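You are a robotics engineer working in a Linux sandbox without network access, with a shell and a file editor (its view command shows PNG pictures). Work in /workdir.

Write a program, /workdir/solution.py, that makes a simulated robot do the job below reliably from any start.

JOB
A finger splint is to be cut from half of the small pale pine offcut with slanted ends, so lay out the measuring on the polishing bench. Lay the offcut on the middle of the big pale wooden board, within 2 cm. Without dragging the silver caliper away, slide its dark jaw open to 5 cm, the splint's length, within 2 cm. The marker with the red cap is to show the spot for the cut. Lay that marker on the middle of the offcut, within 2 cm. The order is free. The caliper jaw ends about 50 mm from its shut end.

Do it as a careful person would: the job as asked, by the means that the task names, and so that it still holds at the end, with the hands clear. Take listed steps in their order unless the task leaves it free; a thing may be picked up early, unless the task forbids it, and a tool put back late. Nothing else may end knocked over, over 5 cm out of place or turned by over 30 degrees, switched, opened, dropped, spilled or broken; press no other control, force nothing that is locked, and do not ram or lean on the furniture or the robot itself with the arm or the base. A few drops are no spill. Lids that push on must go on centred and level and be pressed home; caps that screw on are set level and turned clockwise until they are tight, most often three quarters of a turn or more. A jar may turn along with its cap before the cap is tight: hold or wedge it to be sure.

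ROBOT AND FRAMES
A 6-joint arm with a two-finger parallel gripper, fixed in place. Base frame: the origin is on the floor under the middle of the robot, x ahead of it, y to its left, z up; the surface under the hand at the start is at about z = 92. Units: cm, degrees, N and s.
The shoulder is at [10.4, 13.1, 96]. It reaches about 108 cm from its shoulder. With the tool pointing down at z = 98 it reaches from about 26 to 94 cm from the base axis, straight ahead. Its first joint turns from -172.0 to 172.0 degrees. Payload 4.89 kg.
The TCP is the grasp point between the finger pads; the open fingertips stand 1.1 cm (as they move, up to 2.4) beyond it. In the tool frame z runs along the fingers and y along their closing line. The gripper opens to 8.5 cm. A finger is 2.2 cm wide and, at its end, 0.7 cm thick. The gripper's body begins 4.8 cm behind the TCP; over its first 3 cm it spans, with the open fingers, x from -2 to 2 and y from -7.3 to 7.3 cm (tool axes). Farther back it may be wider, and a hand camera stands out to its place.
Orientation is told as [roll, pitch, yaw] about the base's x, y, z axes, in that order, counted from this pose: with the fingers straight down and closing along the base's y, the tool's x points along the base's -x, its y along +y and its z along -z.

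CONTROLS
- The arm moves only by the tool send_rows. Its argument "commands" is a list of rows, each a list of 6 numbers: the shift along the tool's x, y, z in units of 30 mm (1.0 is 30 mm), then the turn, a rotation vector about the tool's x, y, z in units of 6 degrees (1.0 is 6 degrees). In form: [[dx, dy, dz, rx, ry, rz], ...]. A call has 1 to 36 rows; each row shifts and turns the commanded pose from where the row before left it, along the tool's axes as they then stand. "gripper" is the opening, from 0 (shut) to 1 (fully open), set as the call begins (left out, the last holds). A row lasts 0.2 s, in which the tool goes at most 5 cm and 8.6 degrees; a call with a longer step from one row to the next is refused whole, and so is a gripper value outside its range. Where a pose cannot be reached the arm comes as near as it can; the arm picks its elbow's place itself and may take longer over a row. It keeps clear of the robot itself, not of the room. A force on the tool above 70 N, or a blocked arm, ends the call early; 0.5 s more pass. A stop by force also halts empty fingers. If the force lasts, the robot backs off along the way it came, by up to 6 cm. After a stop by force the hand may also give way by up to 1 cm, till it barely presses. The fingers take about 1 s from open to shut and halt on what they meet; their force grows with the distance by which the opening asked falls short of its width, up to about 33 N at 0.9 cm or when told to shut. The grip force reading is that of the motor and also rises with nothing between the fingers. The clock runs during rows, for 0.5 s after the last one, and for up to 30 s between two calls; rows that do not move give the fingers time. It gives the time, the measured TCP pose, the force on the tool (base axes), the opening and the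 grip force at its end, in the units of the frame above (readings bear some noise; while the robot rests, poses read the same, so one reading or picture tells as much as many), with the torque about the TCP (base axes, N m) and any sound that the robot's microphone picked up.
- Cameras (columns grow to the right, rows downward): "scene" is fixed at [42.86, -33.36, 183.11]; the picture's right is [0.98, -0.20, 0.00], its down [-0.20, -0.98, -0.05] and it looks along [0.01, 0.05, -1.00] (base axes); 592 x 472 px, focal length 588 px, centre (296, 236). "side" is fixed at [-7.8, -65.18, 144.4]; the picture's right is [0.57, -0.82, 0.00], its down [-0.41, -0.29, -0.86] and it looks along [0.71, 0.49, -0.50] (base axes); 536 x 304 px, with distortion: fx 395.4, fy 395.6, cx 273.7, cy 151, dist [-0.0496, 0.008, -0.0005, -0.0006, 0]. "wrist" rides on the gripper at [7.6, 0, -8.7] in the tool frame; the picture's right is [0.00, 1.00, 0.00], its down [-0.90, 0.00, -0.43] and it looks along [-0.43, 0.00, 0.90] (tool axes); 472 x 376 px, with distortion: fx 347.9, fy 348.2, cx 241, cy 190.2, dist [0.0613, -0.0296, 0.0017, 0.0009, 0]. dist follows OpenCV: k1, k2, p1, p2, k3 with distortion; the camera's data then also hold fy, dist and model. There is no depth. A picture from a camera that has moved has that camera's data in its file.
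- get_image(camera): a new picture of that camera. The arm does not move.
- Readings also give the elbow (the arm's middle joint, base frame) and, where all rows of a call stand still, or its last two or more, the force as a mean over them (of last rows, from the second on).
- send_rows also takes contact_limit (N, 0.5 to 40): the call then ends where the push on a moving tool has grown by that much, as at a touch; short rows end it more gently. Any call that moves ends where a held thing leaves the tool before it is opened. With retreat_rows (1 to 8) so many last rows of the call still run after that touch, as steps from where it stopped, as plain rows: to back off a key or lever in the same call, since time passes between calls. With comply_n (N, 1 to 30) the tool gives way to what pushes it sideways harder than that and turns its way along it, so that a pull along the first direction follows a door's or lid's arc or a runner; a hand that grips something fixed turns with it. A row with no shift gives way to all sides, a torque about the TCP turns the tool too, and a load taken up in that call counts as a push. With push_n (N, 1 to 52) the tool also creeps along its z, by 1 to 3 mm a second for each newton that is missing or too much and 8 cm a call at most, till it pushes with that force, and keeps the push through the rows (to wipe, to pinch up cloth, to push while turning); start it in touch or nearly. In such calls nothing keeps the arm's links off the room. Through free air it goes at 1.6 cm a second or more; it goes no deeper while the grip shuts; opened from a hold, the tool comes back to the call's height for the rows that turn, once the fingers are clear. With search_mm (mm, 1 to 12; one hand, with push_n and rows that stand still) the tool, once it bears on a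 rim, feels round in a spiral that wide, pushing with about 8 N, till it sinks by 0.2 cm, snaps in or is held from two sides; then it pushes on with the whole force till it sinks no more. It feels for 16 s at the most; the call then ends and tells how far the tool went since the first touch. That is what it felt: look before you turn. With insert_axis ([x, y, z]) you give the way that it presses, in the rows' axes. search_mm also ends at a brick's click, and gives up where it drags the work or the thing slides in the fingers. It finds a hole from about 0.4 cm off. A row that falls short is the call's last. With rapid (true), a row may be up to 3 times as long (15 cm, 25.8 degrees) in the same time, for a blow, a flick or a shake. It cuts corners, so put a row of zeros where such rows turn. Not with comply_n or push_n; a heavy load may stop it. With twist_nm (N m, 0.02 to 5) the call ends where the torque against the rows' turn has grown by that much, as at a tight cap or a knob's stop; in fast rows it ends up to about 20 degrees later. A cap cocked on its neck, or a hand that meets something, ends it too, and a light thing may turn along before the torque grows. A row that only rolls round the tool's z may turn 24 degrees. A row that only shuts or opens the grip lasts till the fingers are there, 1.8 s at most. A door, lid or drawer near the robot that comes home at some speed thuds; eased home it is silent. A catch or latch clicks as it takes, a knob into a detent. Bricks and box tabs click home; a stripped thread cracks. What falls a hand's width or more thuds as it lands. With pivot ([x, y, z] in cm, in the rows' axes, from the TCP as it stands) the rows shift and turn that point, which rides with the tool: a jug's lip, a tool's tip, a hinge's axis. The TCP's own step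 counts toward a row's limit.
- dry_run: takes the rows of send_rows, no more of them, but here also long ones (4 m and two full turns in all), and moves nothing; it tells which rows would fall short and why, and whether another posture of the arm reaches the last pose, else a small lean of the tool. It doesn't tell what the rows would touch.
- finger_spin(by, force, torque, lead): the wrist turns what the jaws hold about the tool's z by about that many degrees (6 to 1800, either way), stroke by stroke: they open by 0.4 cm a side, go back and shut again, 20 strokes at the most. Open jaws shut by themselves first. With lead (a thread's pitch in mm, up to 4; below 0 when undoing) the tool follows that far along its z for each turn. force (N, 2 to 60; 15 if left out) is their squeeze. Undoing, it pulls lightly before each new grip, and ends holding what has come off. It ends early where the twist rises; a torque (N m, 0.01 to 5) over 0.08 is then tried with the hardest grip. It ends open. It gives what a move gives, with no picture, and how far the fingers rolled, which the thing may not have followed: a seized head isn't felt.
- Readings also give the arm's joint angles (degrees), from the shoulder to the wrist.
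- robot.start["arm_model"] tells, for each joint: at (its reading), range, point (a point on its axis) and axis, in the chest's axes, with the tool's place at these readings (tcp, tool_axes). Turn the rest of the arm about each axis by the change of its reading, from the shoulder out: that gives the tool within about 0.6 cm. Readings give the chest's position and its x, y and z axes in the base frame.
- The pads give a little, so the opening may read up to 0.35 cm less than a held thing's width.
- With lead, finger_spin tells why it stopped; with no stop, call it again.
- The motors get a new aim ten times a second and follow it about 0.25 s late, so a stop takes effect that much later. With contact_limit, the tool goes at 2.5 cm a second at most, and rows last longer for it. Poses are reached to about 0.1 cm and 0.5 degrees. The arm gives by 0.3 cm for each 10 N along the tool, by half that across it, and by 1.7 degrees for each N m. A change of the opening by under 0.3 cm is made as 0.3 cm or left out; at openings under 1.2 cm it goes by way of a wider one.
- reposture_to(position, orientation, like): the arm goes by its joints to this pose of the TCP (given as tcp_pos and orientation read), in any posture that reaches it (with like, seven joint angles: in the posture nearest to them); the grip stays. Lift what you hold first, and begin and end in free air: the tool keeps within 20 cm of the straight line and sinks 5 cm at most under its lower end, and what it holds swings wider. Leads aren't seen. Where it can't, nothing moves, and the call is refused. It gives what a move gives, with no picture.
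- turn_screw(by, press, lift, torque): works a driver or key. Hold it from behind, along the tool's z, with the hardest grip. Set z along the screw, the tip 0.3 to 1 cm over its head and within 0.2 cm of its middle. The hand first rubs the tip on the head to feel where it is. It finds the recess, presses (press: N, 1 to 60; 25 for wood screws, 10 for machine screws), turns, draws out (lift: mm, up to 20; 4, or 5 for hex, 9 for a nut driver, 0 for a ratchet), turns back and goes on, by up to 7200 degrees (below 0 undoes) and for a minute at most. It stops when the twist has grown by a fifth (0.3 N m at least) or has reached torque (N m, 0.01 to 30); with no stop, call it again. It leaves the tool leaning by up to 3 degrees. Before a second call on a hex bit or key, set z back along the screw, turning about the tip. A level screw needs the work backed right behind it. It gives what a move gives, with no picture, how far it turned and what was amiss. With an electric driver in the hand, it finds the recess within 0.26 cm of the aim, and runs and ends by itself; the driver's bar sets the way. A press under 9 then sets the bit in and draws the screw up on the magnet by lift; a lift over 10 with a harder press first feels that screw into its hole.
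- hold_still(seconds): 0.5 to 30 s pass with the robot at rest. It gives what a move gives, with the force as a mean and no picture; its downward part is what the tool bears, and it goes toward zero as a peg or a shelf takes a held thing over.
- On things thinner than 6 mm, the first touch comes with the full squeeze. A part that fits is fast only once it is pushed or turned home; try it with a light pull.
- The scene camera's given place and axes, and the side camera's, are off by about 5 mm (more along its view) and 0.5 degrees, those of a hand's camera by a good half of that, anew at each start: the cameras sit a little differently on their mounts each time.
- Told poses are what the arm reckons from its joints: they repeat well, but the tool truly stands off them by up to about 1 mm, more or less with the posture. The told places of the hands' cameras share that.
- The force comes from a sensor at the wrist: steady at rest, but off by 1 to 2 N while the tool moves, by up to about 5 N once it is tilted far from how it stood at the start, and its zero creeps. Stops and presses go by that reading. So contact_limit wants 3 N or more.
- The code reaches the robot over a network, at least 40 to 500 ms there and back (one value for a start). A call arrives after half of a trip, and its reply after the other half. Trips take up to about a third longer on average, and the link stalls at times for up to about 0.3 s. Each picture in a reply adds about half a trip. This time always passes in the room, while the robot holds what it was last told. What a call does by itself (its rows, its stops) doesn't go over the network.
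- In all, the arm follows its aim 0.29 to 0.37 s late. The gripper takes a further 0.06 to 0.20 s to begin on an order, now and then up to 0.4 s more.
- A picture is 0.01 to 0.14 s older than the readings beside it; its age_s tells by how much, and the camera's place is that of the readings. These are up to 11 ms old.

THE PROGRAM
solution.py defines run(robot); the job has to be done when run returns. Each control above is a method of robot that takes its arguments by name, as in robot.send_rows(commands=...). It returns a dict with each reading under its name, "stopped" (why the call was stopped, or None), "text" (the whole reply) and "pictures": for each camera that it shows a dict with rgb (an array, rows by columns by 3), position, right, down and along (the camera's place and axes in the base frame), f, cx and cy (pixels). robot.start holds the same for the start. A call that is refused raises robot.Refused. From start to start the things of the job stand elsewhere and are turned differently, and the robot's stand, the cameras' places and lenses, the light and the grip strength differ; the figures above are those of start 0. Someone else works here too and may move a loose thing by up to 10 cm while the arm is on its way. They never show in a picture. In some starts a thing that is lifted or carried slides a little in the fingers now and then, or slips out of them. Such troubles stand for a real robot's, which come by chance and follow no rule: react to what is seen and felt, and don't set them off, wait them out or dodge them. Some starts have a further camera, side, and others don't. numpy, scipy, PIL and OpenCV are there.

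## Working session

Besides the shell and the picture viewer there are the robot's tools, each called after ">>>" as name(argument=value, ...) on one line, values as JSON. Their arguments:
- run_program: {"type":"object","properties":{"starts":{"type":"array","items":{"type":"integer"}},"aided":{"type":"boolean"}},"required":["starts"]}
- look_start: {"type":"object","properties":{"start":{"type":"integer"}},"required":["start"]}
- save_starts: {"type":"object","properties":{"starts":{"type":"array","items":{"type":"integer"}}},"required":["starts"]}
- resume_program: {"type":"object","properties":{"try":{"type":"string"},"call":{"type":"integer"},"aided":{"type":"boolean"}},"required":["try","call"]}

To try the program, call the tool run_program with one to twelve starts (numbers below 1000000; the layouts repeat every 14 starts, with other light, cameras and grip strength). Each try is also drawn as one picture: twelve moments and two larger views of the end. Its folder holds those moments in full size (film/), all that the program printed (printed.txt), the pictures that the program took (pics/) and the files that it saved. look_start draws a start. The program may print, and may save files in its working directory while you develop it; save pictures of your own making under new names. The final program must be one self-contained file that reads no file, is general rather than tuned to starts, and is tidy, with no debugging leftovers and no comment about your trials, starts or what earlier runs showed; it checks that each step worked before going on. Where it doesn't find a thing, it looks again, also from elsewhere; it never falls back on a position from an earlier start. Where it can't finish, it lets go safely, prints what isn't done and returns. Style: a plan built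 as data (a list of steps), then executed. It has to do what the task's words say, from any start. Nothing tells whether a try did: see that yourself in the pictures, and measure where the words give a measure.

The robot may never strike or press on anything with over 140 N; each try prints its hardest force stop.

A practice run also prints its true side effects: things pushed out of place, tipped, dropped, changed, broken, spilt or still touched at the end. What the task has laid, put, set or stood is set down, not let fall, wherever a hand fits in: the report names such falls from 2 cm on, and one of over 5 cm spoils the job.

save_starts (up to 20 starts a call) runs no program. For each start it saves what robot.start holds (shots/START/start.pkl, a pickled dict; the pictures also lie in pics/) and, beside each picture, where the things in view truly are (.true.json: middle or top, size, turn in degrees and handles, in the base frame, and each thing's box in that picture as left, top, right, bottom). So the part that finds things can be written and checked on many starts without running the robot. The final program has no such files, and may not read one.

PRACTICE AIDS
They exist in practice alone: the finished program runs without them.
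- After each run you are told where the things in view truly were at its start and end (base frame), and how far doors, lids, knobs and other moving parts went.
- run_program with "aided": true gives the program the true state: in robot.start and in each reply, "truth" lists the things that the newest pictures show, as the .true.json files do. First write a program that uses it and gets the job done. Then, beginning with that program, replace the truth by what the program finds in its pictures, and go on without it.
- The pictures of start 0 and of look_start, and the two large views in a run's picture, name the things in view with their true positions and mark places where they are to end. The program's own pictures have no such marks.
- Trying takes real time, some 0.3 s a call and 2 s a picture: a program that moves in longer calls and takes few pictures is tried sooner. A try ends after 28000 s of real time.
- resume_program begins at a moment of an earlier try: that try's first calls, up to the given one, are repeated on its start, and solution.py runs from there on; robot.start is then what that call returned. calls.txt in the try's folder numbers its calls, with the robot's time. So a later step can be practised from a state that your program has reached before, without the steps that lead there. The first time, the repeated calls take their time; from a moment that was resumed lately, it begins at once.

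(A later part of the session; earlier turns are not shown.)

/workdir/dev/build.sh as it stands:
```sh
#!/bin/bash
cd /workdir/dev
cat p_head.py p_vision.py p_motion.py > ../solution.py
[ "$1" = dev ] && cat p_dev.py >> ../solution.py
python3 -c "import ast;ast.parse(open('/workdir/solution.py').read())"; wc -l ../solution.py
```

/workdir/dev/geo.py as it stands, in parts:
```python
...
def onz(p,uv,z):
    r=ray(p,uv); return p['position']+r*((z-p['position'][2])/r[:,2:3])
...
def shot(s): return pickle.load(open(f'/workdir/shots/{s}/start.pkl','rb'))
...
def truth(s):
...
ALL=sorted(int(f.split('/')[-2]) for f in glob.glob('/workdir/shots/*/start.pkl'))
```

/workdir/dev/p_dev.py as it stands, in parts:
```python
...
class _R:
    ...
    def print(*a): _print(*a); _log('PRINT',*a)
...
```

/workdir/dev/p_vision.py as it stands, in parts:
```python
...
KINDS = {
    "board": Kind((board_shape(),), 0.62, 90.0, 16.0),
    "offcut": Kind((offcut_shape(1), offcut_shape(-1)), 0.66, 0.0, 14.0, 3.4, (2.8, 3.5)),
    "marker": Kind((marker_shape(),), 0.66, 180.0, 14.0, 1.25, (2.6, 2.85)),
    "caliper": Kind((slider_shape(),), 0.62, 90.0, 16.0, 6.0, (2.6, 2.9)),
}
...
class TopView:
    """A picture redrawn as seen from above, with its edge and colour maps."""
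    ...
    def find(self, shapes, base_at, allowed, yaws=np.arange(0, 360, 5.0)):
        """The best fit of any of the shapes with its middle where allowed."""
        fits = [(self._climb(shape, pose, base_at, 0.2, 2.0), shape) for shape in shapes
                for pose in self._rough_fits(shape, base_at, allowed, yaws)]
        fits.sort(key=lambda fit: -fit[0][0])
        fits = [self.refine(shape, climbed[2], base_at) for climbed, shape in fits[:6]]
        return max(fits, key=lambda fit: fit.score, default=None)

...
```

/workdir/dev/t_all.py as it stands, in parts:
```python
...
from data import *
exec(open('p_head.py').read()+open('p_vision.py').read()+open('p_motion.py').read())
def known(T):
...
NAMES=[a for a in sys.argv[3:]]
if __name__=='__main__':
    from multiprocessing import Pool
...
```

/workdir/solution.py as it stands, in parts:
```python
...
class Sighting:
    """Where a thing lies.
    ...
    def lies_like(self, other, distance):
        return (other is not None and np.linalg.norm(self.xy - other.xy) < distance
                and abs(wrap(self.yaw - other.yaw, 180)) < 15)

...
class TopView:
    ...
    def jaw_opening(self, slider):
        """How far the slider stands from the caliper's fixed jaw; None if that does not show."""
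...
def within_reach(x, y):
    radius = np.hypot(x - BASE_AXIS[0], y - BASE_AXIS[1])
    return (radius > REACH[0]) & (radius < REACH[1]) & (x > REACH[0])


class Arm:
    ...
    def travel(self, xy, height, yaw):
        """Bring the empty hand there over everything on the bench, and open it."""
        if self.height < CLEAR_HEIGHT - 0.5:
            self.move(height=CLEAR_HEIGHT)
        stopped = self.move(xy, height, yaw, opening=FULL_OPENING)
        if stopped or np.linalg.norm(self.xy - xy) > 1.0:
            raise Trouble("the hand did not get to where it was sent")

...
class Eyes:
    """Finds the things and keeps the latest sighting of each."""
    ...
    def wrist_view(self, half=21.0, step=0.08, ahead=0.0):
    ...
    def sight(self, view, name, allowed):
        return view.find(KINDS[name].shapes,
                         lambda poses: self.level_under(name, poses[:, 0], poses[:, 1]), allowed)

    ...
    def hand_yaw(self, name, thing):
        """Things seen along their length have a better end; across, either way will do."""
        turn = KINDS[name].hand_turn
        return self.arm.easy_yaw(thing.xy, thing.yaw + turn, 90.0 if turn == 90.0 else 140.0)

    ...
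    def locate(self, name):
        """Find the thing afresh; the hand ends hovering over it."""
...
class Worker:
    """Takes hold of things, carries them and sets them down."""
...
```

>>> run_program(starts=[751339,3021,3036], aided=true)

```text
start 751339: the program ran to its end; ended at 115 s after 66 calls; force stops 0; side effects: none; picture: runs/029_start751339/film.png
truly, at the start (base frame, cm): split pine offcut middle [49.0, -25.8, 92.9], turned -90.0 degrees; bare maple board middle [55.0, -37.0, 92.9], turned 180.0 degrees; caliper jaw middle [57.7, -57.1, 93.0], slid to -0.0 (shut 0.0, open 13.0); marker middle [52.4, -51.1, 92.8], turned 177.0 degrees; rotary tool cord middle [60.2, 9.5, 118.5]; rotary tool switch middle [57.1, 9.0, 97.6], slid to 0.0 (shut 0.0, open 1.4); sanding drum middle [61.0, -6.2, 92.7], turned -94.0 degrees; rotary tool middle [56.2, 9.0, 94.6], turned -180.0 degrees; wood block middle [51.0, -11.0, 92.6], turned 180.0 degrees; pin punch middle [63.0, -8.9, 92.4], turned -153.0 degrees; sanding drum middle [46.8, -4.0, 92.7], turned 148.0 degrees; grinding point middle [67.9, -4.7, 92.4], turned 144.0 degrees; hex nut middle [65.4, -13.5, 92.4], turned 106.0 degrees; felt bob middle [48.8, -17.7, 93.1], turned 75.0 degrees; felt polishing bob middle [69.7, 9.0, 94.6], turned to -0.0 degrees (shut 0.0, open 360.0); hand file middle [65.5, -17.7, 93.0], turned -168.0 degrees
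truly, at the end (base frame, cm): split pine offcut middle [55.0, -36.9, 94.7], turned -91.0 degrees; bare maple board middle [55.0, -37.0, 92.9], turned 180.0 degrees; caliper jaw middle [52.6, -57.2, 93.0], slid to 5.11 (shut 0.0, open 13.0); marker middle [54.8, -36.8, 96.4], turned 179.0 degrees; slide caliper middle [51.1, -58.8, 92.2], turned -179.0 degrees; sanding drum middle [59.6, -65.5, 92.7], turned 2.0 degrees; felt bob middle [46.9, -69.0, 93.1], turned -94.0 degrees; hex nut middle [47.7, -72.8, 92.4], turned 59.0 degrees; marker middle [66.6, -46.8, 92.8], turned -168.0 degrees; grinding point middle [70.9, -59.5, 92.4], turned 161.0 degrees; polishing compound bar middle [70.2, -63.9, 93.3], turned -179.0 degrees; rag middle [62.7, -73.1, 93.3], its own corners [[69.6, -77.3, 93.4], [62.6, -77.2, 92.1], [59.8, -79.7, 92.1], [53.6, -67.9, 92.1]], 47% lying open; sanding drum middle [74.1, -56.4, 92.7], turned 152.0 degrees; ball bearing middle [46.2, -81.5, 92.5], turned 7.0 degrees; polishing compound bar middle [84.0, -62.0, 119.9], turned -100.0 degrees; polishing compound bar middle [67.0, -25.0, 95.9], turned 175.0 degrees
truly, parts that move: caliper jaw slides from 0 (shut) to 130 (open) mm: -0 at the start, -0 to 51.1 on the way, 51.1 at the end; rotary tool switch slides from 0 (shut) to 14 (open) mm: 0 at the start, 0 to 0 on the way, 0 at the end; felt polishing bob turns from 0 (shut) to 360 (open) degrees: -0 at the start, -0 to -0 on the way, -0 at the end
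The measuring is laid out.

start 3021: the program ran to its end; ended at 112 s after 69 calls; force stops 0; side effects: none; picture: runs/029_start3021/film.png
truly, at the start (base frame, cm): split pine offcut middle [44.0, -15.8, 92.9], turned -90.0 degrees; bare maple board middle [50.0, -27.0, 92.9], turned 180.0 degrees; caliper jaw middle [52.7, -47.1, 93.0], slid to -0.0 (shut 0.0, open 13.0); marker middle [46.3, -39.6, 92.8], turned 177.0 degrees; marker middle [61.6, -36.8, 92.8], turned -168.0 degrees; polishing compound bar middle [62.0, -15.0, 95.9], turned 175.0 degrees; polishing compound bar middle [62.0, -15.0, 93.3], turned -175.0 degrees; grinding point middle [71.7, -21.7, 92.4], turned 142.0 degrees; sanding drum middle [69.0, -46.5, 92.7], turned 152.0 degrees; felt bob middle [70.2, -12.7, 93.1], turned -79.0 degrees; marker middle [65.1, -10.5, 92.8], turned -167.0 degrees; screwdriver middle [74.2, -32.3, 93.6], turned 179.0 degrees; slide caliper middle [46.0, -48.7, 92.2], turned 180.0 degrees; grinding point middle [65.9, -49.5, 92.4], turned 161.0 degrees; hand file middle [60.5, -7.8, 93.0], turned -168.0 degrees; polishing compound bar middle [65.2, -54.0, 93.3], turned -179.0 degrees
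truly, at the end (base frame, cm): split pine offcut middle [50.0, -26.9, 94.7], turned -90.0 degrees; bare maple board middle [50.0, -27.0, 92.9], turned 180.0 degrees; caliper jaw middle [47.6, -47.1, 93.0], slid to 5.05 (shut 0.0, open 13.0); marker middle [50.0, -26.8, 96.4], turned 180.0 degrees; slide caliper middle [46.0, -48.8, 92.2], turned -180.0 degrees; sanding drum middle [54.6, -55.5, 92.7], turned 2.0 degrees; felt bob middle [41.9, -59.0, 93.1], turned -94.0 degrees; hex nut middle [42.6, -62.9, 92.4], turned 59.0 degrees; marker middle [61.6, -36.8, 92.8], turned -168.0 degrees; grinding point middle [65.9, -49.5, 92.4], turned 161.0 degrees; polishing compound bar middle [65.2, -54.0, 93.3], turned -179.0 degrees; rag middle [57.7, -63.2, 93.3], its own corners [[64.5, -67.4, 93.4], [57.6, -67.2, 92.1], [54.7, -69.7, 92.1], [48.6, -57.9, 92.1]], 47% lying open; sanding drum middle [69.0, -46.5, 92.7], turned 152.0 degrees; grinding point middle [70.6, -51.7, 92.4], turned 113.0 degrees; ball bearing middle [41.1, -71.5, 92.5], turned 7.0 degrees; polishing compound bar middle [79.0, -52.0, 119.9], turned -100.0 degrees
truly, parts that move: caliper jaw slides from 0 (shut) to 130 (open) mm: -0 at the start, -0 to 50.5 on the way, 50.5 at the end
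The measuring is laid out.

start 3036: the program ran to its end; ended at 118 s after 72 calls; force stops 0; side effects: none; picture: runs/029_start3036/film.png
truly, at the start (base frame, cm): split pine offcut middle [49.0, -15.8, 92.9], turned -90.0 degrees; bare maple board middle [55.0, -27.0, 92.9], turned 180.0 degrees; caliper jaw middle [57.7, -47.1, 93.0], slid to -0.0 (shut 0.0, open 13.0); marker middle [48.9, -39.5, 92.8], turned 177.0 degrees; slide caliper middle [51.0, -48.7, 92.2], turned 180.0 degrees; marker middle [66.6, -36.8, 92.8], turned -168.0 degrees; polishing compound bar middle [67.0, -15.0, 95.9], turned 175.0 degrees; felt bob middle [48.8, -7.8, 93.1], turned 75.0 degrees; polishing compound bar middle [67.0, -15.0, 93.3], turned -175.0 degrees; sanding drum middle [59.6, -55.5, 92.7], turned 2.0 degrees; wood block middle [51.0, -1.0, 92.6], turned 180.0 degrees; marker middle [70.1, -10.5, 92.8], turned -167.0 degrees; sanding drum middle [74.0, -46.5, 92.7], turned 152.0 degrees; grinding point middle [76.7, -21.7, 92.4], turned 142.0 degrees; grinding point middle [70.9, -49.5, 92.4], turned 161.0 degrees; felt bob middle [46.9, -59.0, 93.1], turned -94.0 degrees
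truly, at the end (base frame, cm): split pine offcut middle [55.0, -27.0, 94.7], turned -90.0 degrees; bare maple board middle [55.0, -27.0, 92.9], turned 180.0 degrees; caliper jaw middle [52.6, -47.1, 93.0], slid to 5.03 (shut 0.0, open 13.0); marker middle [55.1, -27.2, 96.4], turned 179.0 degrees; slide caliper middle [51.0, -48.7, 92.2], turned -180.0 degrees; sanding drum middle [59.6, -55.5, 92.7], turned 2.0 degrees; felt bob middle [46.9, -59.0, 93.1], turned -94.0 degrees; hex nut middle [47.6, -62.9, 92.4], turned 59.0 degrees; marker middle [66.6, -36.8, 92.8], turned -168.0 degrees; grinding point middle [70.9, -49.5, 92.4], turned 161.0 degrees; polishing compound bar middle [70.2, -54.0, 93.3], turned -179.0 degrees; rag middle [62.7, -63.2, 93.3], its own corners [[69.5, -67.4, 93.4], [62.6, -67.2, 92.1], [59.7, -69.7, 92.1], [53.6, -58.0, 92.1]], 47% lying open; sanding drum middle [74.0, -46.5, 92.7], turned 152.0 degrees; grinding point middle [75.6, -51.7, 92.4], turned 113.0 degrees; ball bearing middle [46.1, -71.5, 92.5], turned 7.0 degrees; polishing compound bar middle [84.0, -52.0, 119.9], turned -100.0 degrees
truly, parts that move: caliper jaw slides from 0 (shut) to 130 (open) mm: -0 at the start, -0 to 50.3 on the way, 50.3 at the end
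The measuring is laid out.
```

```bash
cd /workdir/dev && ./build.sh dev && cat >> ../solution.py <<'EOF'
_sv=Eyes.scene_view
def _blank(self,picture=None):
    picture=dict(self.robot.start["pictures"]["scene"]); picture["rgb"]=np.full_like(picture["rgb"],128)
    return _sv(self,picture)
Eyes.scene_view=_blank
EOF
```

```text
943 ../solution.py
```

>>> run_program(starts=[751339,3021,2005,2007], aided=true)

```text
start 751339: the program ran to its end; ended at 146 s after 90 calls; force stops 0; side effects: none; picture: runs/030_start751339/film.png
truly, at the start (base frame, cm): split pine offcut middle [49.0, -25.8, 92.9], turned -90.0 degrees; bare maple board middle [55.0, -37.0, 92.9], turned 180.0 degrees; caliper jaw middle [57.7, -57.1, 93.0], slid to -0.0 (shut 0.0, open 13.0); marker middle [52.4, -51.1, 92.8], turned 177.0 degrees; rotary tool cord middle [60.2, 9.5, 118.5]; rotary tool switch middle [57.1, 9.0, 97.6], slid to 0.0 (shut 0.0, open 1.4); sanding drum middle [61.0, -6.2, 92.7], turned -94.0 degrees; rotary tool middle [56.2, 9.0, 94.6], turned -180.0 degrees; wood block middle [51.0, -11.0, 92.6], turned 180.0 degrees; pin punch middle [63.0, -8.9, 92.4], turned -153.0 degrees; sanding drum middle [46.8, -4.0, 92.7], turned 148.0 degrees; grinding point middle [67.9, -4.7, 92.4], turned 144.0 degrees; hex nut middle [65.4, -13.5, 92.4], turned 106.0 degrees; felt bob middle [48.8, -17.7, 93.1], turned 75.0 degrees; felt polishing bob middle [69.7, 9.0, 94.6], turned to -0.0 degrees (shut 0.0, open 360.0); hand file middle [65.5, -17.7, 93.0], turned -168.0 degrees
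truly, at the end (base frame, cm): split pine offcut middle [54.9, -37.1, 94.7], turned -97.0 degrees; bare maple board middle [55.0, -37.0, 92.9], turned 180.0 degrees; caliper jaw middle [52.8, -57.1, 93.0], slid to 5.04 (shut 0.0, open 13.0); marker middle [55.0, -37.1, 96.4], turned 174.0 degrees; slide caliper middle [51.1, -58.7, 92.2], turned -180.0 degrees; sanding drum middle [59.6, -65.5, 92.7], turned 2.0 degrees; felt bob middle [46.9, -69.0, 93.1], turned -94.0 degrees; marker middle [66.6, -46.8, 92.8], turned -168.0 degrees; hex nut middle [47.7, -72.8, 92.4], turned 59.0 degrees; grinding point middle [70.9, -59.5, 92.4], turned 161.0 degrees; polishing compound bar middle [70.2, -63.9, 93.3], turned -179.0 degrees; rag middle [62.7, -73.1, 93.3], its own corners [[69.6, -77.3, 93.4], [62.6, -77.2, 92.1], [59.8, -79.7, 92.1], [53.6, -67.9, 92.1]], 47% lying open; sanding drum middle [74.1, -56.4, 92.7], turned 152.0 degrees; ball bearing middle [46.2, -81.5, 92.5], turned 7.0 degrees; polishing compound bar middle [84.0, -62.0, 119.9], turned -100.0 degrees; polishing compound bar middle [67.0, -25.0, 95.9], turned 175.0 degrees
truly, parts that move: caliper jaw slides from 0 (shut) to 130 (open) mm: -0 at the start, -0 to 50.4 on the way, 50.4 at the end; rotary tool switch slides from 0 (shut) to 14 (open) mm: 0 at the start, 0 to 0 on the way, 0 at the end; felt polishing bob turns from 0 (shut) to 360 (open) degrees: -0 at the start, -0 to -0 on the way, -0 at the end
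To lay the offcut on the middle of the board: the offcut is no longer where it was.
The measuring is laid out.

start 3021: the program ran to its end; ended at 115 s after 74 calls; force stops 0; side effects: none; picture: runs/030_start3021/film.png
truly, at the start (base frame, cm): split pine offcut middle [44.0, -15.8, 92.9], turned -90.0 degrees; bare maple board middle [50.0, -27.0, 92.9], turned 180.0 degrees; caliper jaw middle [52.7, -47.1, 93.0], slid to -0.0 (shut 0.0, open 13.0); marker middle [46.3, -39.6, 92.8], turned 177.0 degrees; marker middle [61.6, -36.8, 92.8], turned -168.0 degrees; polishing compound bar middle [62.0, -15.0, 95.9], turned 175.0 degrees; polishing compound bar middle [62.0, -15.0, 93.3], turned -175.0 degrees; grinding point middle [71.7, -21.7, 92.4], turned 142.0 degrees; sanding drum middle [69.0, -46.5, 92.7], turned 152.0 degrees; felt bob middle [70.2, -12.7, 93.1], turned -79.0 degrees; marker middle [65.1, -10.5, 92.8], turned -167.0 degrees; screwdriver middle [74.2, -32.3, 93.6], turned 179.0 degrees; slide caliper middle [46.0, -48.7, 92.2], turned 180.0 degrees; grinding point middle [65.9, -49.5, 92.4], turned 161.0 degrees; hand file middle [60.5, -7.8, 93.0], turned -168.0 degrees; polishing compound bar middle [65.2, -54.0, 93.3], turned -179.0 degrees
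truly, at the end (base frame, cm): split pine offcut middle [50.0, -26.8, 94.7], turned -90.0 degrees; bare maple board middle [50.0, -27.0, 92.9], turned 180.0 degrees; caliper jaw middle [47.4, -47.1, 93.0], slid to 5.26 (shut 0.0, open 13.0); marker middle [50.2, -26.6, 96.4], turned -179.0 degrees; slide caliper middle [46.0, -48.7, 92.2], turned -180.0 degrees; sanding drum middle [54.6, -55.5, 92.7], turned 2.0 degrees; felt bob middle [41.9, -59.0, 93.1], turned -94.0 degrees; hex nut middle [42.6, -62.9, 92.4], turned 59.0 degrees; marker middle [61.6, -36.8, 92.8], turned -168.0 degrees; grinding point middle [65.9, -49.5, 92.4], turned 161.0 degrees; polishing compound bar middle [65.2, -54.0, 93.3], turned -179.0 degrees; rag middle [57.7, -63.2, 93.3], its own corners [[64.5, -67.4, 93.4], [57.6, -67.2, 92.1], [54.7, -69.7, 92.1], [48.6, -57.9, 92.1]], 47% lying open; sanding drum middle [69.0, -46.5, 92.7], turned 152.0 degrees; grinding point middle [70.6, -51.7, 92.4], turned 113.0 degrees; ball bearing middle [41.1, -71.5, 92.5], turned 7.0 degrees; polishing compound bar middle [79.0, -52.0, 119.9], turned -100.0 degrees
truly, parts that move: caliper jaw slides from 0 (shut) to 130 (open) mm: -0 at the start, -0 to 52.6 on the way, 52.6 at the end
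The measuring is laid out.

start 2005: the program ran to its end; ended at 139 s after 80 calls; force stops 0; side effects: none; picture: runs/030_start2005/film.png
truly, at the start (base frame, cm): split pine offcut middle [44.0, -25.8, 92.9], turned -90.0 degrees; bare maple board middle [50.0, -37.0, 92.9], turned 180.0 degrees; caliper jaw middle [52.7, -57.1, 93.0], slid to -0.0 (shut 0.0, open 13.0); marker middle [45.5, -48.4, 92.8], turned 177.0 degrees; polishing compound bar middle [62.0, -25.0, 95.9], turned 175.0 degrees; hex nut middle [60.4, -13.5, 92.4], turned 106.0 degrees; felt bob middle [43.8, -17.8, 93.1], turned 75.0 degrees; sanding drum middle [56.0, -6.2, 92.7], turned -94.0 degrees; wood block middle [46.0, -11.0, 92.6], turned 180.0 degrees; pin punch middle [58.0, -8.9, 92.4], turned -153.0 degrees; polishing compound bar middle [62.0, -25.0, 93.3], turned -175.0 degrees; marker middle [65.1, -20.5, 92.8], turned -167.0 degrees; hand file middle [60.5, -17.8, 93.0], turned -168.0 degrees; rotary tool cord middle [55.2, 9.4, 118.5]; grinding point middle [62.9, -4.8, 92.4], turned 144.0 degrees; felt bob middle [70.2, -22.7, 93.1], turned -79.0 degrees
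truly, at the end (base frame, cm): split pine offcut middle [50.2, -37.0, 94.7], turned -90.0 degrees; bare maple board middle [50.0, -37.0, 92.9], turned 180.0 degrees; caliper jaw middle [47.8, -57.1, 93.0], slid to 4.87 (shut 0.0, open 13.0); marker middle [50.2, -37.2, 96.4], turned 179.0 degrees; slide caliper middle [46.0, -58.7, 92.2], turned 180.0 degrees; sanding drum middle [54.6, -65.5, 92.7], turned 2.0 degrees; felt bob middle [41.9, -69.0, 93.1], turned -94.0 degrees; hex nut middle [42.6, -72.9, 92.4], turned 59.0 degrees; marker middle [61.6, -46.8, 92.8], turned -168.0 degrees; grinding point middle [65.9, -59.5, 92.4], turned 161.0 degrees; polishing compound bar middle [65.2, -64.0, 93.3], turned -179.0 degrees; rag middle [57.7, -73.2, 93.3], its own corners [[64.5, -77.4, 93.4], [57.6, -77.2, 92.1], [54.7, -79.7, 92.1], [48.6, -67.9, 92.1]], 47% lying open; ball bearing middle [41.1, -81.5, 92.5], turned 7.0 degrees; screwdriver middle [74.2, -42.3, 93.6], turned 179.0 degrees; polishing compound bar middle [62.0, -25.0, 95.9], turned 175.0 degrees; polishing compound bar middle [62.0, -25.0, 93.3], turned -175.0 degrees
truly, parts that move: caliper jaw slides from 0 (shut) to 130 (open) mm: -0 at the start, -0 to 48.7 on the way, 48.7 at the end; rotary tool switch slides from 0 (shut) to 14 (open) mm: 0 at the start, 0 to 0 on the way, 0 at the end
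The measuring is laid out.

start 2007: the program ran to its end; ended at 116 s after 74 calls; force stops 0; side effects: none; picture: runs/030_start2007/film.png
truly, at the start (base frame, cm): split pine offcut middle [49.0, -15.8, 92.9], turned -90.0 degrees; bare maple board middle [55.0, -27.0, 92.9], turned 180.0 degrees; caliper jaw middle [57.7, -47.1, 93.0], slid to -0.0 (shut 0.0, open 13.0); marker middle [48.3, -38.5, 92.8], turned 177.0 degrees; felt bob middle [48.8, -7.7, 93.1], turned 75.0 degrees; rotary tool cord middle [60.2, 19.5, 118.5]; wood block middle [51.0, -1.0, 92.6], turned 180.0 degrees; polishing compound bar middle [67.0, -15.0, 95.9], turned 175.0 degrees; sanding drum middle [61.0, 3.8, 92.7], turned -94.0 degrees; hex nut middle [65.4, -3.5, 92.4], turned 106.0 degrees; pin punch middle [63.0, 1.1, 92.4], turned -153.0 degrees; sanding drum middle [46.8, 6.0, 92.7], turned 148.0 degrees; polishing compound bar middle [67.0, -15.0, 93.3], turned -175.0 degrees; marker middle [70.1, -10.4, 92.8], turned -167.0 degrees; hand file middle [65.5, -7.7, 93.0], turned -168.0 degrees; grinding point middle [67.9, 5.3, 92.4], turned 144.0 degrees
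truly, at the end (base frame, cm): split pine offcut middle [54.9, -26.8, 94.7], turned -90.0 degrees; bare maple board middle [55.0, -27.0, 92.9], turned -180.0 degrees; caliper jaw middle [52.6, -47.1, 93.0], slid to 5.05 (shut 0.0, open 13.0); marker middle [54.9, -26.9, 96.4], turned 179.0 degrees; slide caliper middle [51.0, -48.7, 92.2], turned -180.0 degrees; sanding drum middle [59.6, -55.5, 92.7], turned 2.0 degrees; felt bob middle [46.9, -59.0, 93.1], turned -94.0 degrees; hex nut middle [47.7, -62.8, 92.4], turned 59.0 degrees; marker middle [66.6, -36.8, 92.8], turned -168.0 degrees; grinding point middle [70.9, -49.5, 92.4], turned 161.0 degrees; polishing compound bar middle [70.2, -53.9, 93.3], turned -179.0 degrees; rag middle [62.7, -63.1, 93.3], its own corners [[69.6, -67.3, 93.4], [62.6, -67.2, 92.1], [59.8, -69.7, 92.1], [53.6, -57.9, 92.1]], 47% lying open; sanding drum middle [74.1, -46.4, 92.7], turned 152.0 degrees; grinding point middle [75.6, -51.7, 92.4], turned 113.0 degrees; ball bearing middle [46.2, -71.5, 92.5], turned 7.0 degrees; polishing compound bar middle [84.0, -52.0, 119.9], turned -100.0 degrees
truly, parts that move: caliper jaw slides from 0 (shut) to 130 (open) mm: -0 at the start, -0 to 50.6 on the way, 50.5 at the end
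The measuring is laid out.
```

```bash
cd /workdir && for d in $(ls -d runs/030_*); do echo == $d; grep -B1 -A4 -E ' 1(19\.[5-9]|20\.[0-4])[0-9]*\]' $d/log.txt | grep -E 'sight|\] ' | grep -v None | cut -c1-110 | head -30; done
```

```text
== runs/030_start2005
   t2.6 send 8 {'gripper': 1.0} [33.51, -23.09, 120.05] -40.0 F [0.3, -0.1, -0.3] w 8.51 
  v001 sight board (50.31,-37.32) yaw -180.0 b0.0 s0.89 v1.00 n-0.68 err 0.31 -0.32
   t6.5 send 9 {'gripper': 1.0} [50.39, -37.34, 107.93] -90.0 F [-0.1, 0.0, 0.1] w 8.51 
  v002 sight board (49.95,-37.08) yaw -180.0 b0.0 s0.85 v1.00 n-0.09 err -0.05 -0.08
   t10.0 send 9 {'gripper': 1.0} [33.53, -23.06, 120.05] -39.8 F [0.1, 0.0, -0.1] w 8.51 
  v003 sight offcut (44.02,-25.89) yaw -89.6 b0.0 s0.88 v1.00 n1.10 err 0.02 -0.09
   t14.2 send 8 {'gripper': 1.0} [44.06, -25.98, 106.02] -89.8 F [0.2, 0.3, 0.2] w 8.51 
  v004 sight offcut (43.99,-25.95) yaw -89.7 b0.0 s0.89 v1.00 n-0.47 err -0.01 -0.15
  v012 sight offcut (50.21,-37.18) yaw -90.8 b1.8 s0.78 v1.00 n-0.43 err 0.01 -0.18
   t55.7 send 9 {'gripper': 1.0} [33.54, -23.1, 119.88] -40.3 F [0.2, -0.4, -0.4] w 8.51 
  v013 sight marker (45.57,-48.74) yaw 177.2 b0.0 s0.72 v0.76 n1.03 err 0.07 -0.34
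   t59.6 send 11 {'gripper': 1.0} [45.64, -48.72, 106.05] -2.8 F [0.0, 0.4, 0.2] w 8.51 
  v014 sight marker (45.43,-48.54) yaw 177.0 b0.0 s0.89 v1.00 n-0.19 err -0.07 -0.14
  v019 sight marker (50.11,-37.27) yaw 179.0 b3.7 s0.78 v1.00 n-0.58 err -0.09 -0.07
   t93.5 send 8 {'gripper': 1.0} [33.56, -23.21, 120.11] -40.0 F [0.1, -0.1, 0.0] w 8.51 
  v020 sight caliper (36.53,-13.18) yaw 89.3 b0.0 s0.66 v0.94 n-1.70 err -16.17 43.92
   t96.8 send 6 {'gripper': 1.0} [36.47, -13.23, 108.05] -0.7 F [-0.2, -0.2, 0.2] w 8.51 
  v021 sight caliper (36.06,-16.74) yaw 89.8 b0.0 s0.56 v1.00 n-0.28 err -16.64 40.36
  v022 sight caliper (36.30,-10.48) yaw 89.7 b0.0 s0.52 v1.00 n0.09 err -16.40 46.62
   t102.7 send 10 {'gripper': 1.0} [45.67, -39.65, 119.95] -45.0 F [-0.1, 0.5, -0.2] w 8.51 
  v023 sight caliper (52.39,-57.14) yaw 179.8 b0.0 s0.71 v1.00 n0.38 err -0.31 -0.04
   t106.2 send 8 {'gripper': 1.0} [52.45, -57.2, 108.1] -90.1 F [0.1, 0.5, 0.3] w 8.51 
  v024 sight caliper (52.53,-57.14) yaw 179.9 b0.0 s0.82 v1.00 n-0.48 err -0.17 -0.04
== runs/030_start2007
   t2.7 send 9 {'gripper': 1.0} [33.54, -23.16, 119.99] -40.0 F [0.4, -0.3, -0.9] w 8.52 
  v001 sight board (54.69,-27.18) yaw -179.8 b0.0 s0.73 v0.77 n-2.23 err -0.31 -0.18
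   t6.3 send 9 {'gripper': 1.0} [54.73, -27.12, 107.98] -89.6 F [-0.5, -0.3, -0.1] w 8.52 
  v002 sight board (54.61,-26.98) yaw -179.9 b0.0 s0.87 v1.00 n-0.87 err -0.39 0.02
   t9.4 send 9 {'gripper': 1.0} [33.47, -23.09, 119.9] -40.2 F [0.7, -0.3, 0.0] w 8.52 
  v003 sight offcut (49.04,-16.07) yaw -90.0 b0.0 s0.88 v1.00 n-0.19 err 0.04 -0.27
   t13.3 send 8 {'gripper': 1.0} [49.11, -15.98, 106.01] -89.9 F [0.9, -0.5, -0.4] w 8.52 
  v004 sight offcut (48.56,-16.13) yaw -90.4 b0.0 s0.90 v1.00 n-0.37 err -0.44 -0.33
  v012 sight offcut (54.72,-26.85) yaw -91.0 b1.8 s0.76 v1.00 n-0.26 err -0.18 -0.05
   t49.6 send 9 {'gripper': 1.0} [33.48, -23.11, 119.84] -39.9 F [0.3, -1.1, -0.8] w 8.52 
  v013 sight marker (48.11,-38.51) yaw 177.1 b0.0 s0.88 v1.00 n0.57 err -0.19 -0.01
   t52.9 send 9 {'gripper': 1.0} [48.11, -38.52, 105.97] -3.1 F [0.2, -0.3, -0.4] w 8.52 
  v014 sight marker (48.13,-38.44) yaw 177.1 b0.0 s0.90 v1.00 n0.37 err -0.17 0.06
  v019 sight marker (54.57,-26.83) yaw 178.9 b3.7 s0.81 v1.00 n-0.25 err -0.33 0.07
   t82.5 send 8 {'gripper': 1.0} [33.57, -23.1, 119.9] -40.0 F [0.1, -1.0, -0.4] w 8.52 
  v020 sight caliper (57.13,-46.78) yaw 179.0 b0.0 s0.65 v1.00 n-0.19 err -0.57 0.32
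   t86.7 send 12 {'gripper': 1.0} [57.13, -46.78, 108.03] -91.0 F [0.3, -0.4, -0.4] w 8.52 
  v021 sight caliper (57.41,-46.86) yaw -179.7 b0.0 s0.83 v1.00 n-0.28 err -0.29 0.24
== runs/030_start3021
   t2.7 send 9 {'gripper': 1.0} [33.56, -23.06, 119.94] -39.8 F [0.0, -0.6, 0.2] w 8.53 
  v001 sight board (50.23,-26.78) yaw -179.8 b0.0 s0.81 v0.85 n-1.18 err 0.23 0.22
   t6.0 send 8 {'gripper': 1.0} [50.22, -26.81, 108.01] -89.9 F [-0.6, -0.6, 0.8] w 8.53 
  v002 sight board (50.06,-26.79) yaw 0.4 b0.0 s0.85 v1.00 n-0.19 err 0.06 0.21
   t9.0 send 8 {'gripper': 1.0} [33.64, -23.14, 120.03] -40.1 F [0.0, -1.3, -0.1] w 8.53 
  v003 sight offcut (43.97,-15.49) yaw -89.9 b0.0 s0.89 v1.00 n-0.29 err -0.03 0.31
   t12.8 send 8 {'gripper': 1.0} [43.94, -15.45, 106.02] -89.8 F [-0.4, -0.8, 0.2] w 8.53 
  v004 sight offcut (44.03,-15.77) yaw -89.7 b0.0 s0.90 v1.00 n-0.47 err 0.03 0.03
  v012 sight offcut (49.94,-26.68) yaw -89.5 b1.8 s0.79 v1.00 n-0.61 err -0.06 0.12
   t48.9 send 8 {'gripper': 1.0} [33.52, -23.12, 119.97] -39.9 F [0.8, -0.7, 0.4] w 8.48 
  v013 sight marker (46.27,-39.57) yaw 177.8 b0.0 s0.87 v1.00 n0.85 err -0.03 0.03
   t52.1 send 9 {'gripper': 1.0} [46.4, -39.68, 106.04] -2.1 F [-0.2, -1.1, 0.3] w 8.48 
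  v014 sight marker (46.02,-39.56) yaw 177.7 b0.0 s0.89 v1.00 n-0.19 err -0.28 0.04
  v019 sight marker (50.05,-26.52) yaw -178.8 b3.7 s0.78 v1.00 n0.40 err -0.15 0.08
   t81.5 send 7 {'gripper': 1.0} [33.64, -23.19, 120.01] -39.8 F [0.0, -0.8, -0.1] w 8.53 
  v020 sight caliper (52.37,-46.68) yaw -180.0 b0.0 s0.70 v1.00 n0.66 err -0.33 0.42
   t85.5 send 11 {'gripper': 1.0} [52.39, -46.73, 108.02] -90.0 F [-0.4, -0.8, 0.5] w 8.53 
  v021 sight caliper (52.48,-46.84) yaw -179.6 b0.0 s0.82 v1.00 n-0.67 err -0.22 0.26
== runs/030_start751339
   t3.0 send 10 {'gripper': 1.0} [33.55, -23.12, 120.0] -39.8 F [0.3, 0.0, -0.7] w 8.53 
  v001 sight board (54.72,-36.90) yaw 0.8 b0.0 s0.87 v1.00 n0.19 err -0.28 0.10
   t6.7 send 9 {'gripper': 1.0} [54.77, -36.99, 107.99] -89.4 F [-0.6, -0.3, -0.9] w 8.53 
  v002 sight board (54.80,-36.75) yaw -179.2 b0.0 s0.86 v1.00 n0.09 err -0.20 0.25
   t10.3 send 10 {'gripper': 1.0} [33.53, -23.13, 120.06] -40.0 F [0.1, -0.7, -0.7] w 8.53 
  v003 sight offcut (48.62,-25.48) yaw -88.9 b0.0 s0.88 v1.00 n1.01 err -0.38 0.32
   t14.1 send 8 {'gripper': 1.0} [48.61, -25.61, 105.98] -88.9 F [-1.2, -1.1, -0.2] w 8.53 
  v004 sight offcut (48.81,-25.60) yaw -89.7 b0.0 s0.90 v1.00 n-0.37 err -0.19 0.20
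  v016 sight offcut (54.91,-37.05) yaw -95.8 b1.8 s0.79 v1.00 n-0.52 err 0.01 0.05
   t66.1 send 10 {'gripper': 1.0} [33.64, -22.9, 119.95] -40.1 F [-0.3, -0.3, -0.6] w 8.53 
  v017 sight marker (52.63,-51.23) yaw 177.8 b0.0 s0.81 v1.00 n0.84 err 0.23 -0.13
   t70.1 send 12 {'gripper': 1.0} [52.61, -51.31, 106.11] -2.3 F [-0.8, -0.6, -0.3] w 8.53 
  v018 sight marker (52.28,-51.07) yaw 177.5 b0.0 s0.90 v1.00 n0.28 err -0.12 0.03
  v023 sight marker (54.87,-36.98) yaw 175.0 b3.7 s0.81 v1.00 n-0.16 err -0.13 0.12
   t102.8 send 9 {'gripper': 1.0} [33.53, -23.1, 119.96] -39.8 F [-0.5, -0.1, -0.9] w 8.53 
  v024 sight caliper (40.18,-13.08) yaw 91.0 b0.0 s0.65 v1.00 n0.47 err -17.52 44.02
   t106.1 send 7 {'gripper': 1.0} [40.16, -13.11, 107.98] 0.9 F [0.0, -0.6, -0.1] w 8.53 
  v025 sight caliper (40.46,-12.15) yaw 90.5 b0.0 s0.61 v1.00 n-1.70 err -17.24 44.95
  v026 sight caliper (41.20,-10.70) yaw 86.0 b0.0 s0.58 v1.00 n-2.35 err -16.50 46.40
   t111.7 send 9 {'gripper': 1.0} [45.5, -39.62, 119.97] -45.0 F [-0.6, 0.1, -0.7] w 8.53 
  v027 sight caliper (57.55,-56.93) yaw 179.8 b0.0 s0.78 v1.00 n-1.81 err -0.15 0.17
   t115.1 send 8 {'gripper': 1.0} [57.53, -57.05, 107.99] -90.5 F [-0.2, 0.3, -0.8] w 8.53 
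  v028 sight caliper (57.53,-56.92) yaw -179.8 b0.0 s0.86 v1.00 n-0.77 err -0.17 0.18
```

```bash
cd /workdir/dev && cat > t_f.py <<'EOF'
from geo import *
exec(open('p_head.py').read()+open('p_vision.py').read())
def reach(x,y):
    r=np.hypot(x-6,y); return (r>28)&(r<85)&(x>28)
flat=lambda P: np.zeros(len(P))
def one(s):
    T=truth(s); p=shot(s)['pictures']['scene']
    c=onz(p,[[p['cx'],p['cy']]],92)[0,:2]
    v=TopView(p,c,48,.16); out={}
    B=np.array(T['board']['centre'][:2])
    tr={'board':B,'offcut':B+[-6,11.2],'marker':np.array(T['marker']['centre'][:2]) if 'marker' in T else B,'caliper':B+[2.7,-20.1]}
    for n in ('offcut','marker','caliper'):
        f=v.find(KINDS[n].shapes,flat,lambda x,y:np.hypot(x-tr[n][0],y-tr[n][1])<2.5)
        g=v.find(KINDS[n].shapes,flat,lambda x,y: reach(x,y)&(np.hypot(x-tr[n][0],y-tr[n][1])>(10 if n=='marker' else 5)))
        out[n]=(s,round(float(g.score),2) if g else 0,*( (np.round(g.xy-B).astype(int).tolist(),round(g.yaw)) if g else (0,0)),round(float(f.score),2) if f else 0)
    return out
if __name__=='__main__':
    from multiprocessing import Pool
    cv2.setNumThreads(1)
    R=Pool(2).map(one,ALL)
    for n in R[0]:
        L=sorted([r[n] for r in R],key=lambda r:-r[1]); print(n,L[:14]); print('   lowest true',sorted([(r[-1],r[0]) for r in L])[:8])
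EOF
time python3 t_f.py
```

```text
offcut [(3078, 0.72, [24, 28], 12, 0.89), (3074, 0.71, [11, 12], -1, 0.92), (3018, 0.7, [26, 28], 13, 0.9), (61, 0.68, [24, 29], 13, 0.89), (40, 0.67, [25, 29], 10, 0.9), (3, 0.66, [25, 29], 12, 0.91), (3060, 0.66, [25, 29], 14, 0.92), (20, 0.65, [25, 28], 8, 0.92), (32, 0.65, [25, 31], 15, 0.93), (50, 0.65, [24, 28], 10, 0.9), (3043, 0.65, [21, 27], -169, 0.88), (35, 0.64, [25, 29], 6, 0.88), (3036, 0.64, [24, 28], 12, 0.91), (3068, 0.64, [25, 30], 11, 0.88)]
   lowest true [(0.51, 12), (0.55, 3047), (0.62, 22), (0.66, 3021), (0.72, 48), (0.73, 29), (0.83, 5), (0.85, 15)]
marker [(10, 0.79, [-13, -13], 2, 0.91), (64, 0.75, [-13, -13], -3, 0.88), (751339, 0.75, [-12, -14], -3, 0.9), (4, 0.74, [-14, -13], -6, 0.91), (38, 0.73, [-14, -14], 4, 0.91), (49, 0.73, [-14, -13], -5, 0.89), (3044, 0.73, [-15, -12], -4, 0.89), (3025, 0.72, [-12, -13], -5, 0.91), (3048, 0.72, [-14, -12], -5, 0.9), (3064, 0.72, [-15, -12], 0, 0.89), (30, 0.71, [-15, -14], 4, 0.91), (3007, 0.71, [-13, -11], -2, 0.91), (17, 0.69, [-14, -12], 5, 0.91), (3035, 0.69, [-13, -12], -3, 0.92)]
   lowest true [(0.47, 65), (0.54, 3036), (0.79, 58), (0.84, 1003), (0.84, 3071), (0.85, 3006), (0.85, 3038), (0.86, 61)]
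caliper [(40, 0.67, [-13, -22], 90, 0.88), (30, 0.65, [-13, 7], 89, 0.81), (10, 0.64, [-13, 12], 91, 0.83), (64, 0.64, [-13, 21], -91, 0.79), (3012, 0.64, [-13, 12], 89, 0.83), (3025, 0.64, [-14, 13], 88, 0.79), (1, 0.63, [-19, 10], -93, 0.88), (11, 0.63, [-21, -3], 90, 0.8), (3061, 0.63, [-14, 16], 90, 0.83), (3, 0.62, [-20, 7], -90, 0.88), (3033, 0.62, [-15, 14], 94, 0.85), (3076, 0.62, [-16, 25], 176, 0.76), (1002, 0.61, [-15, 14], 93, 0.84), (3064, 0.61, [-15, 12], 178, 0.82)]
   lowest true [(0.7, 7), (0.71, 55), (0.72, 56), (0.72, 66), (0.72, 777777), (0.73, 3032), (0.74, 16), (0.74, 42)]
real	3m27.570s
user	6m31.852s
sys	0m4.078s
```

```bash
cd /workdir/dev && ./build.sh && cat >> ../solution.py <<'EOF'
def run(robot):
    w=Worker(robot); E=w.eyes; B=E.locate('board').xy
    for name,d,yaw in [('offcut',(12,12),0),('offcut',(24,28),12),('offcut',(-4,26),0),('marker',(10.5,19.3),12),('marker',(15,16.6),-167),('marker',(11.6,-9.8),-168),('caliper',(-13,8),90),('caliper',(-14,22),90),('caliper',(10.5,19.3),12),('caliper',(-13,-22),90)]:
        g=Sighting(KINDS[name].shapes[0],*(B+d),yaw)
        if not within_reach(g.x,g.y): continue
        out=[]
        for k in range(2):
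            w.arm.travel(g.xy,KINDS[name].view_height,E.hand_yaw(name,g))
            x0,y0=w.arm.xy; v=E.wrist_view()
            t=E.sight(v,name,lambda x,y:np.hypot(x-x0,y-y0)<6)
            if t is None: break
            out.append(f'{t.score:.2f}/v{t.in_view:.2f}'+(' jaw' if name=='caliper' and v.jaw_opening(t) is not None else ''))
            if t.lies_like(g,2.0) or t.score<.55 or not within_reach(t.x,t.y): break
            g=t
        print(name,d,out)
EOF
```

```text
884 ../solution.py
```

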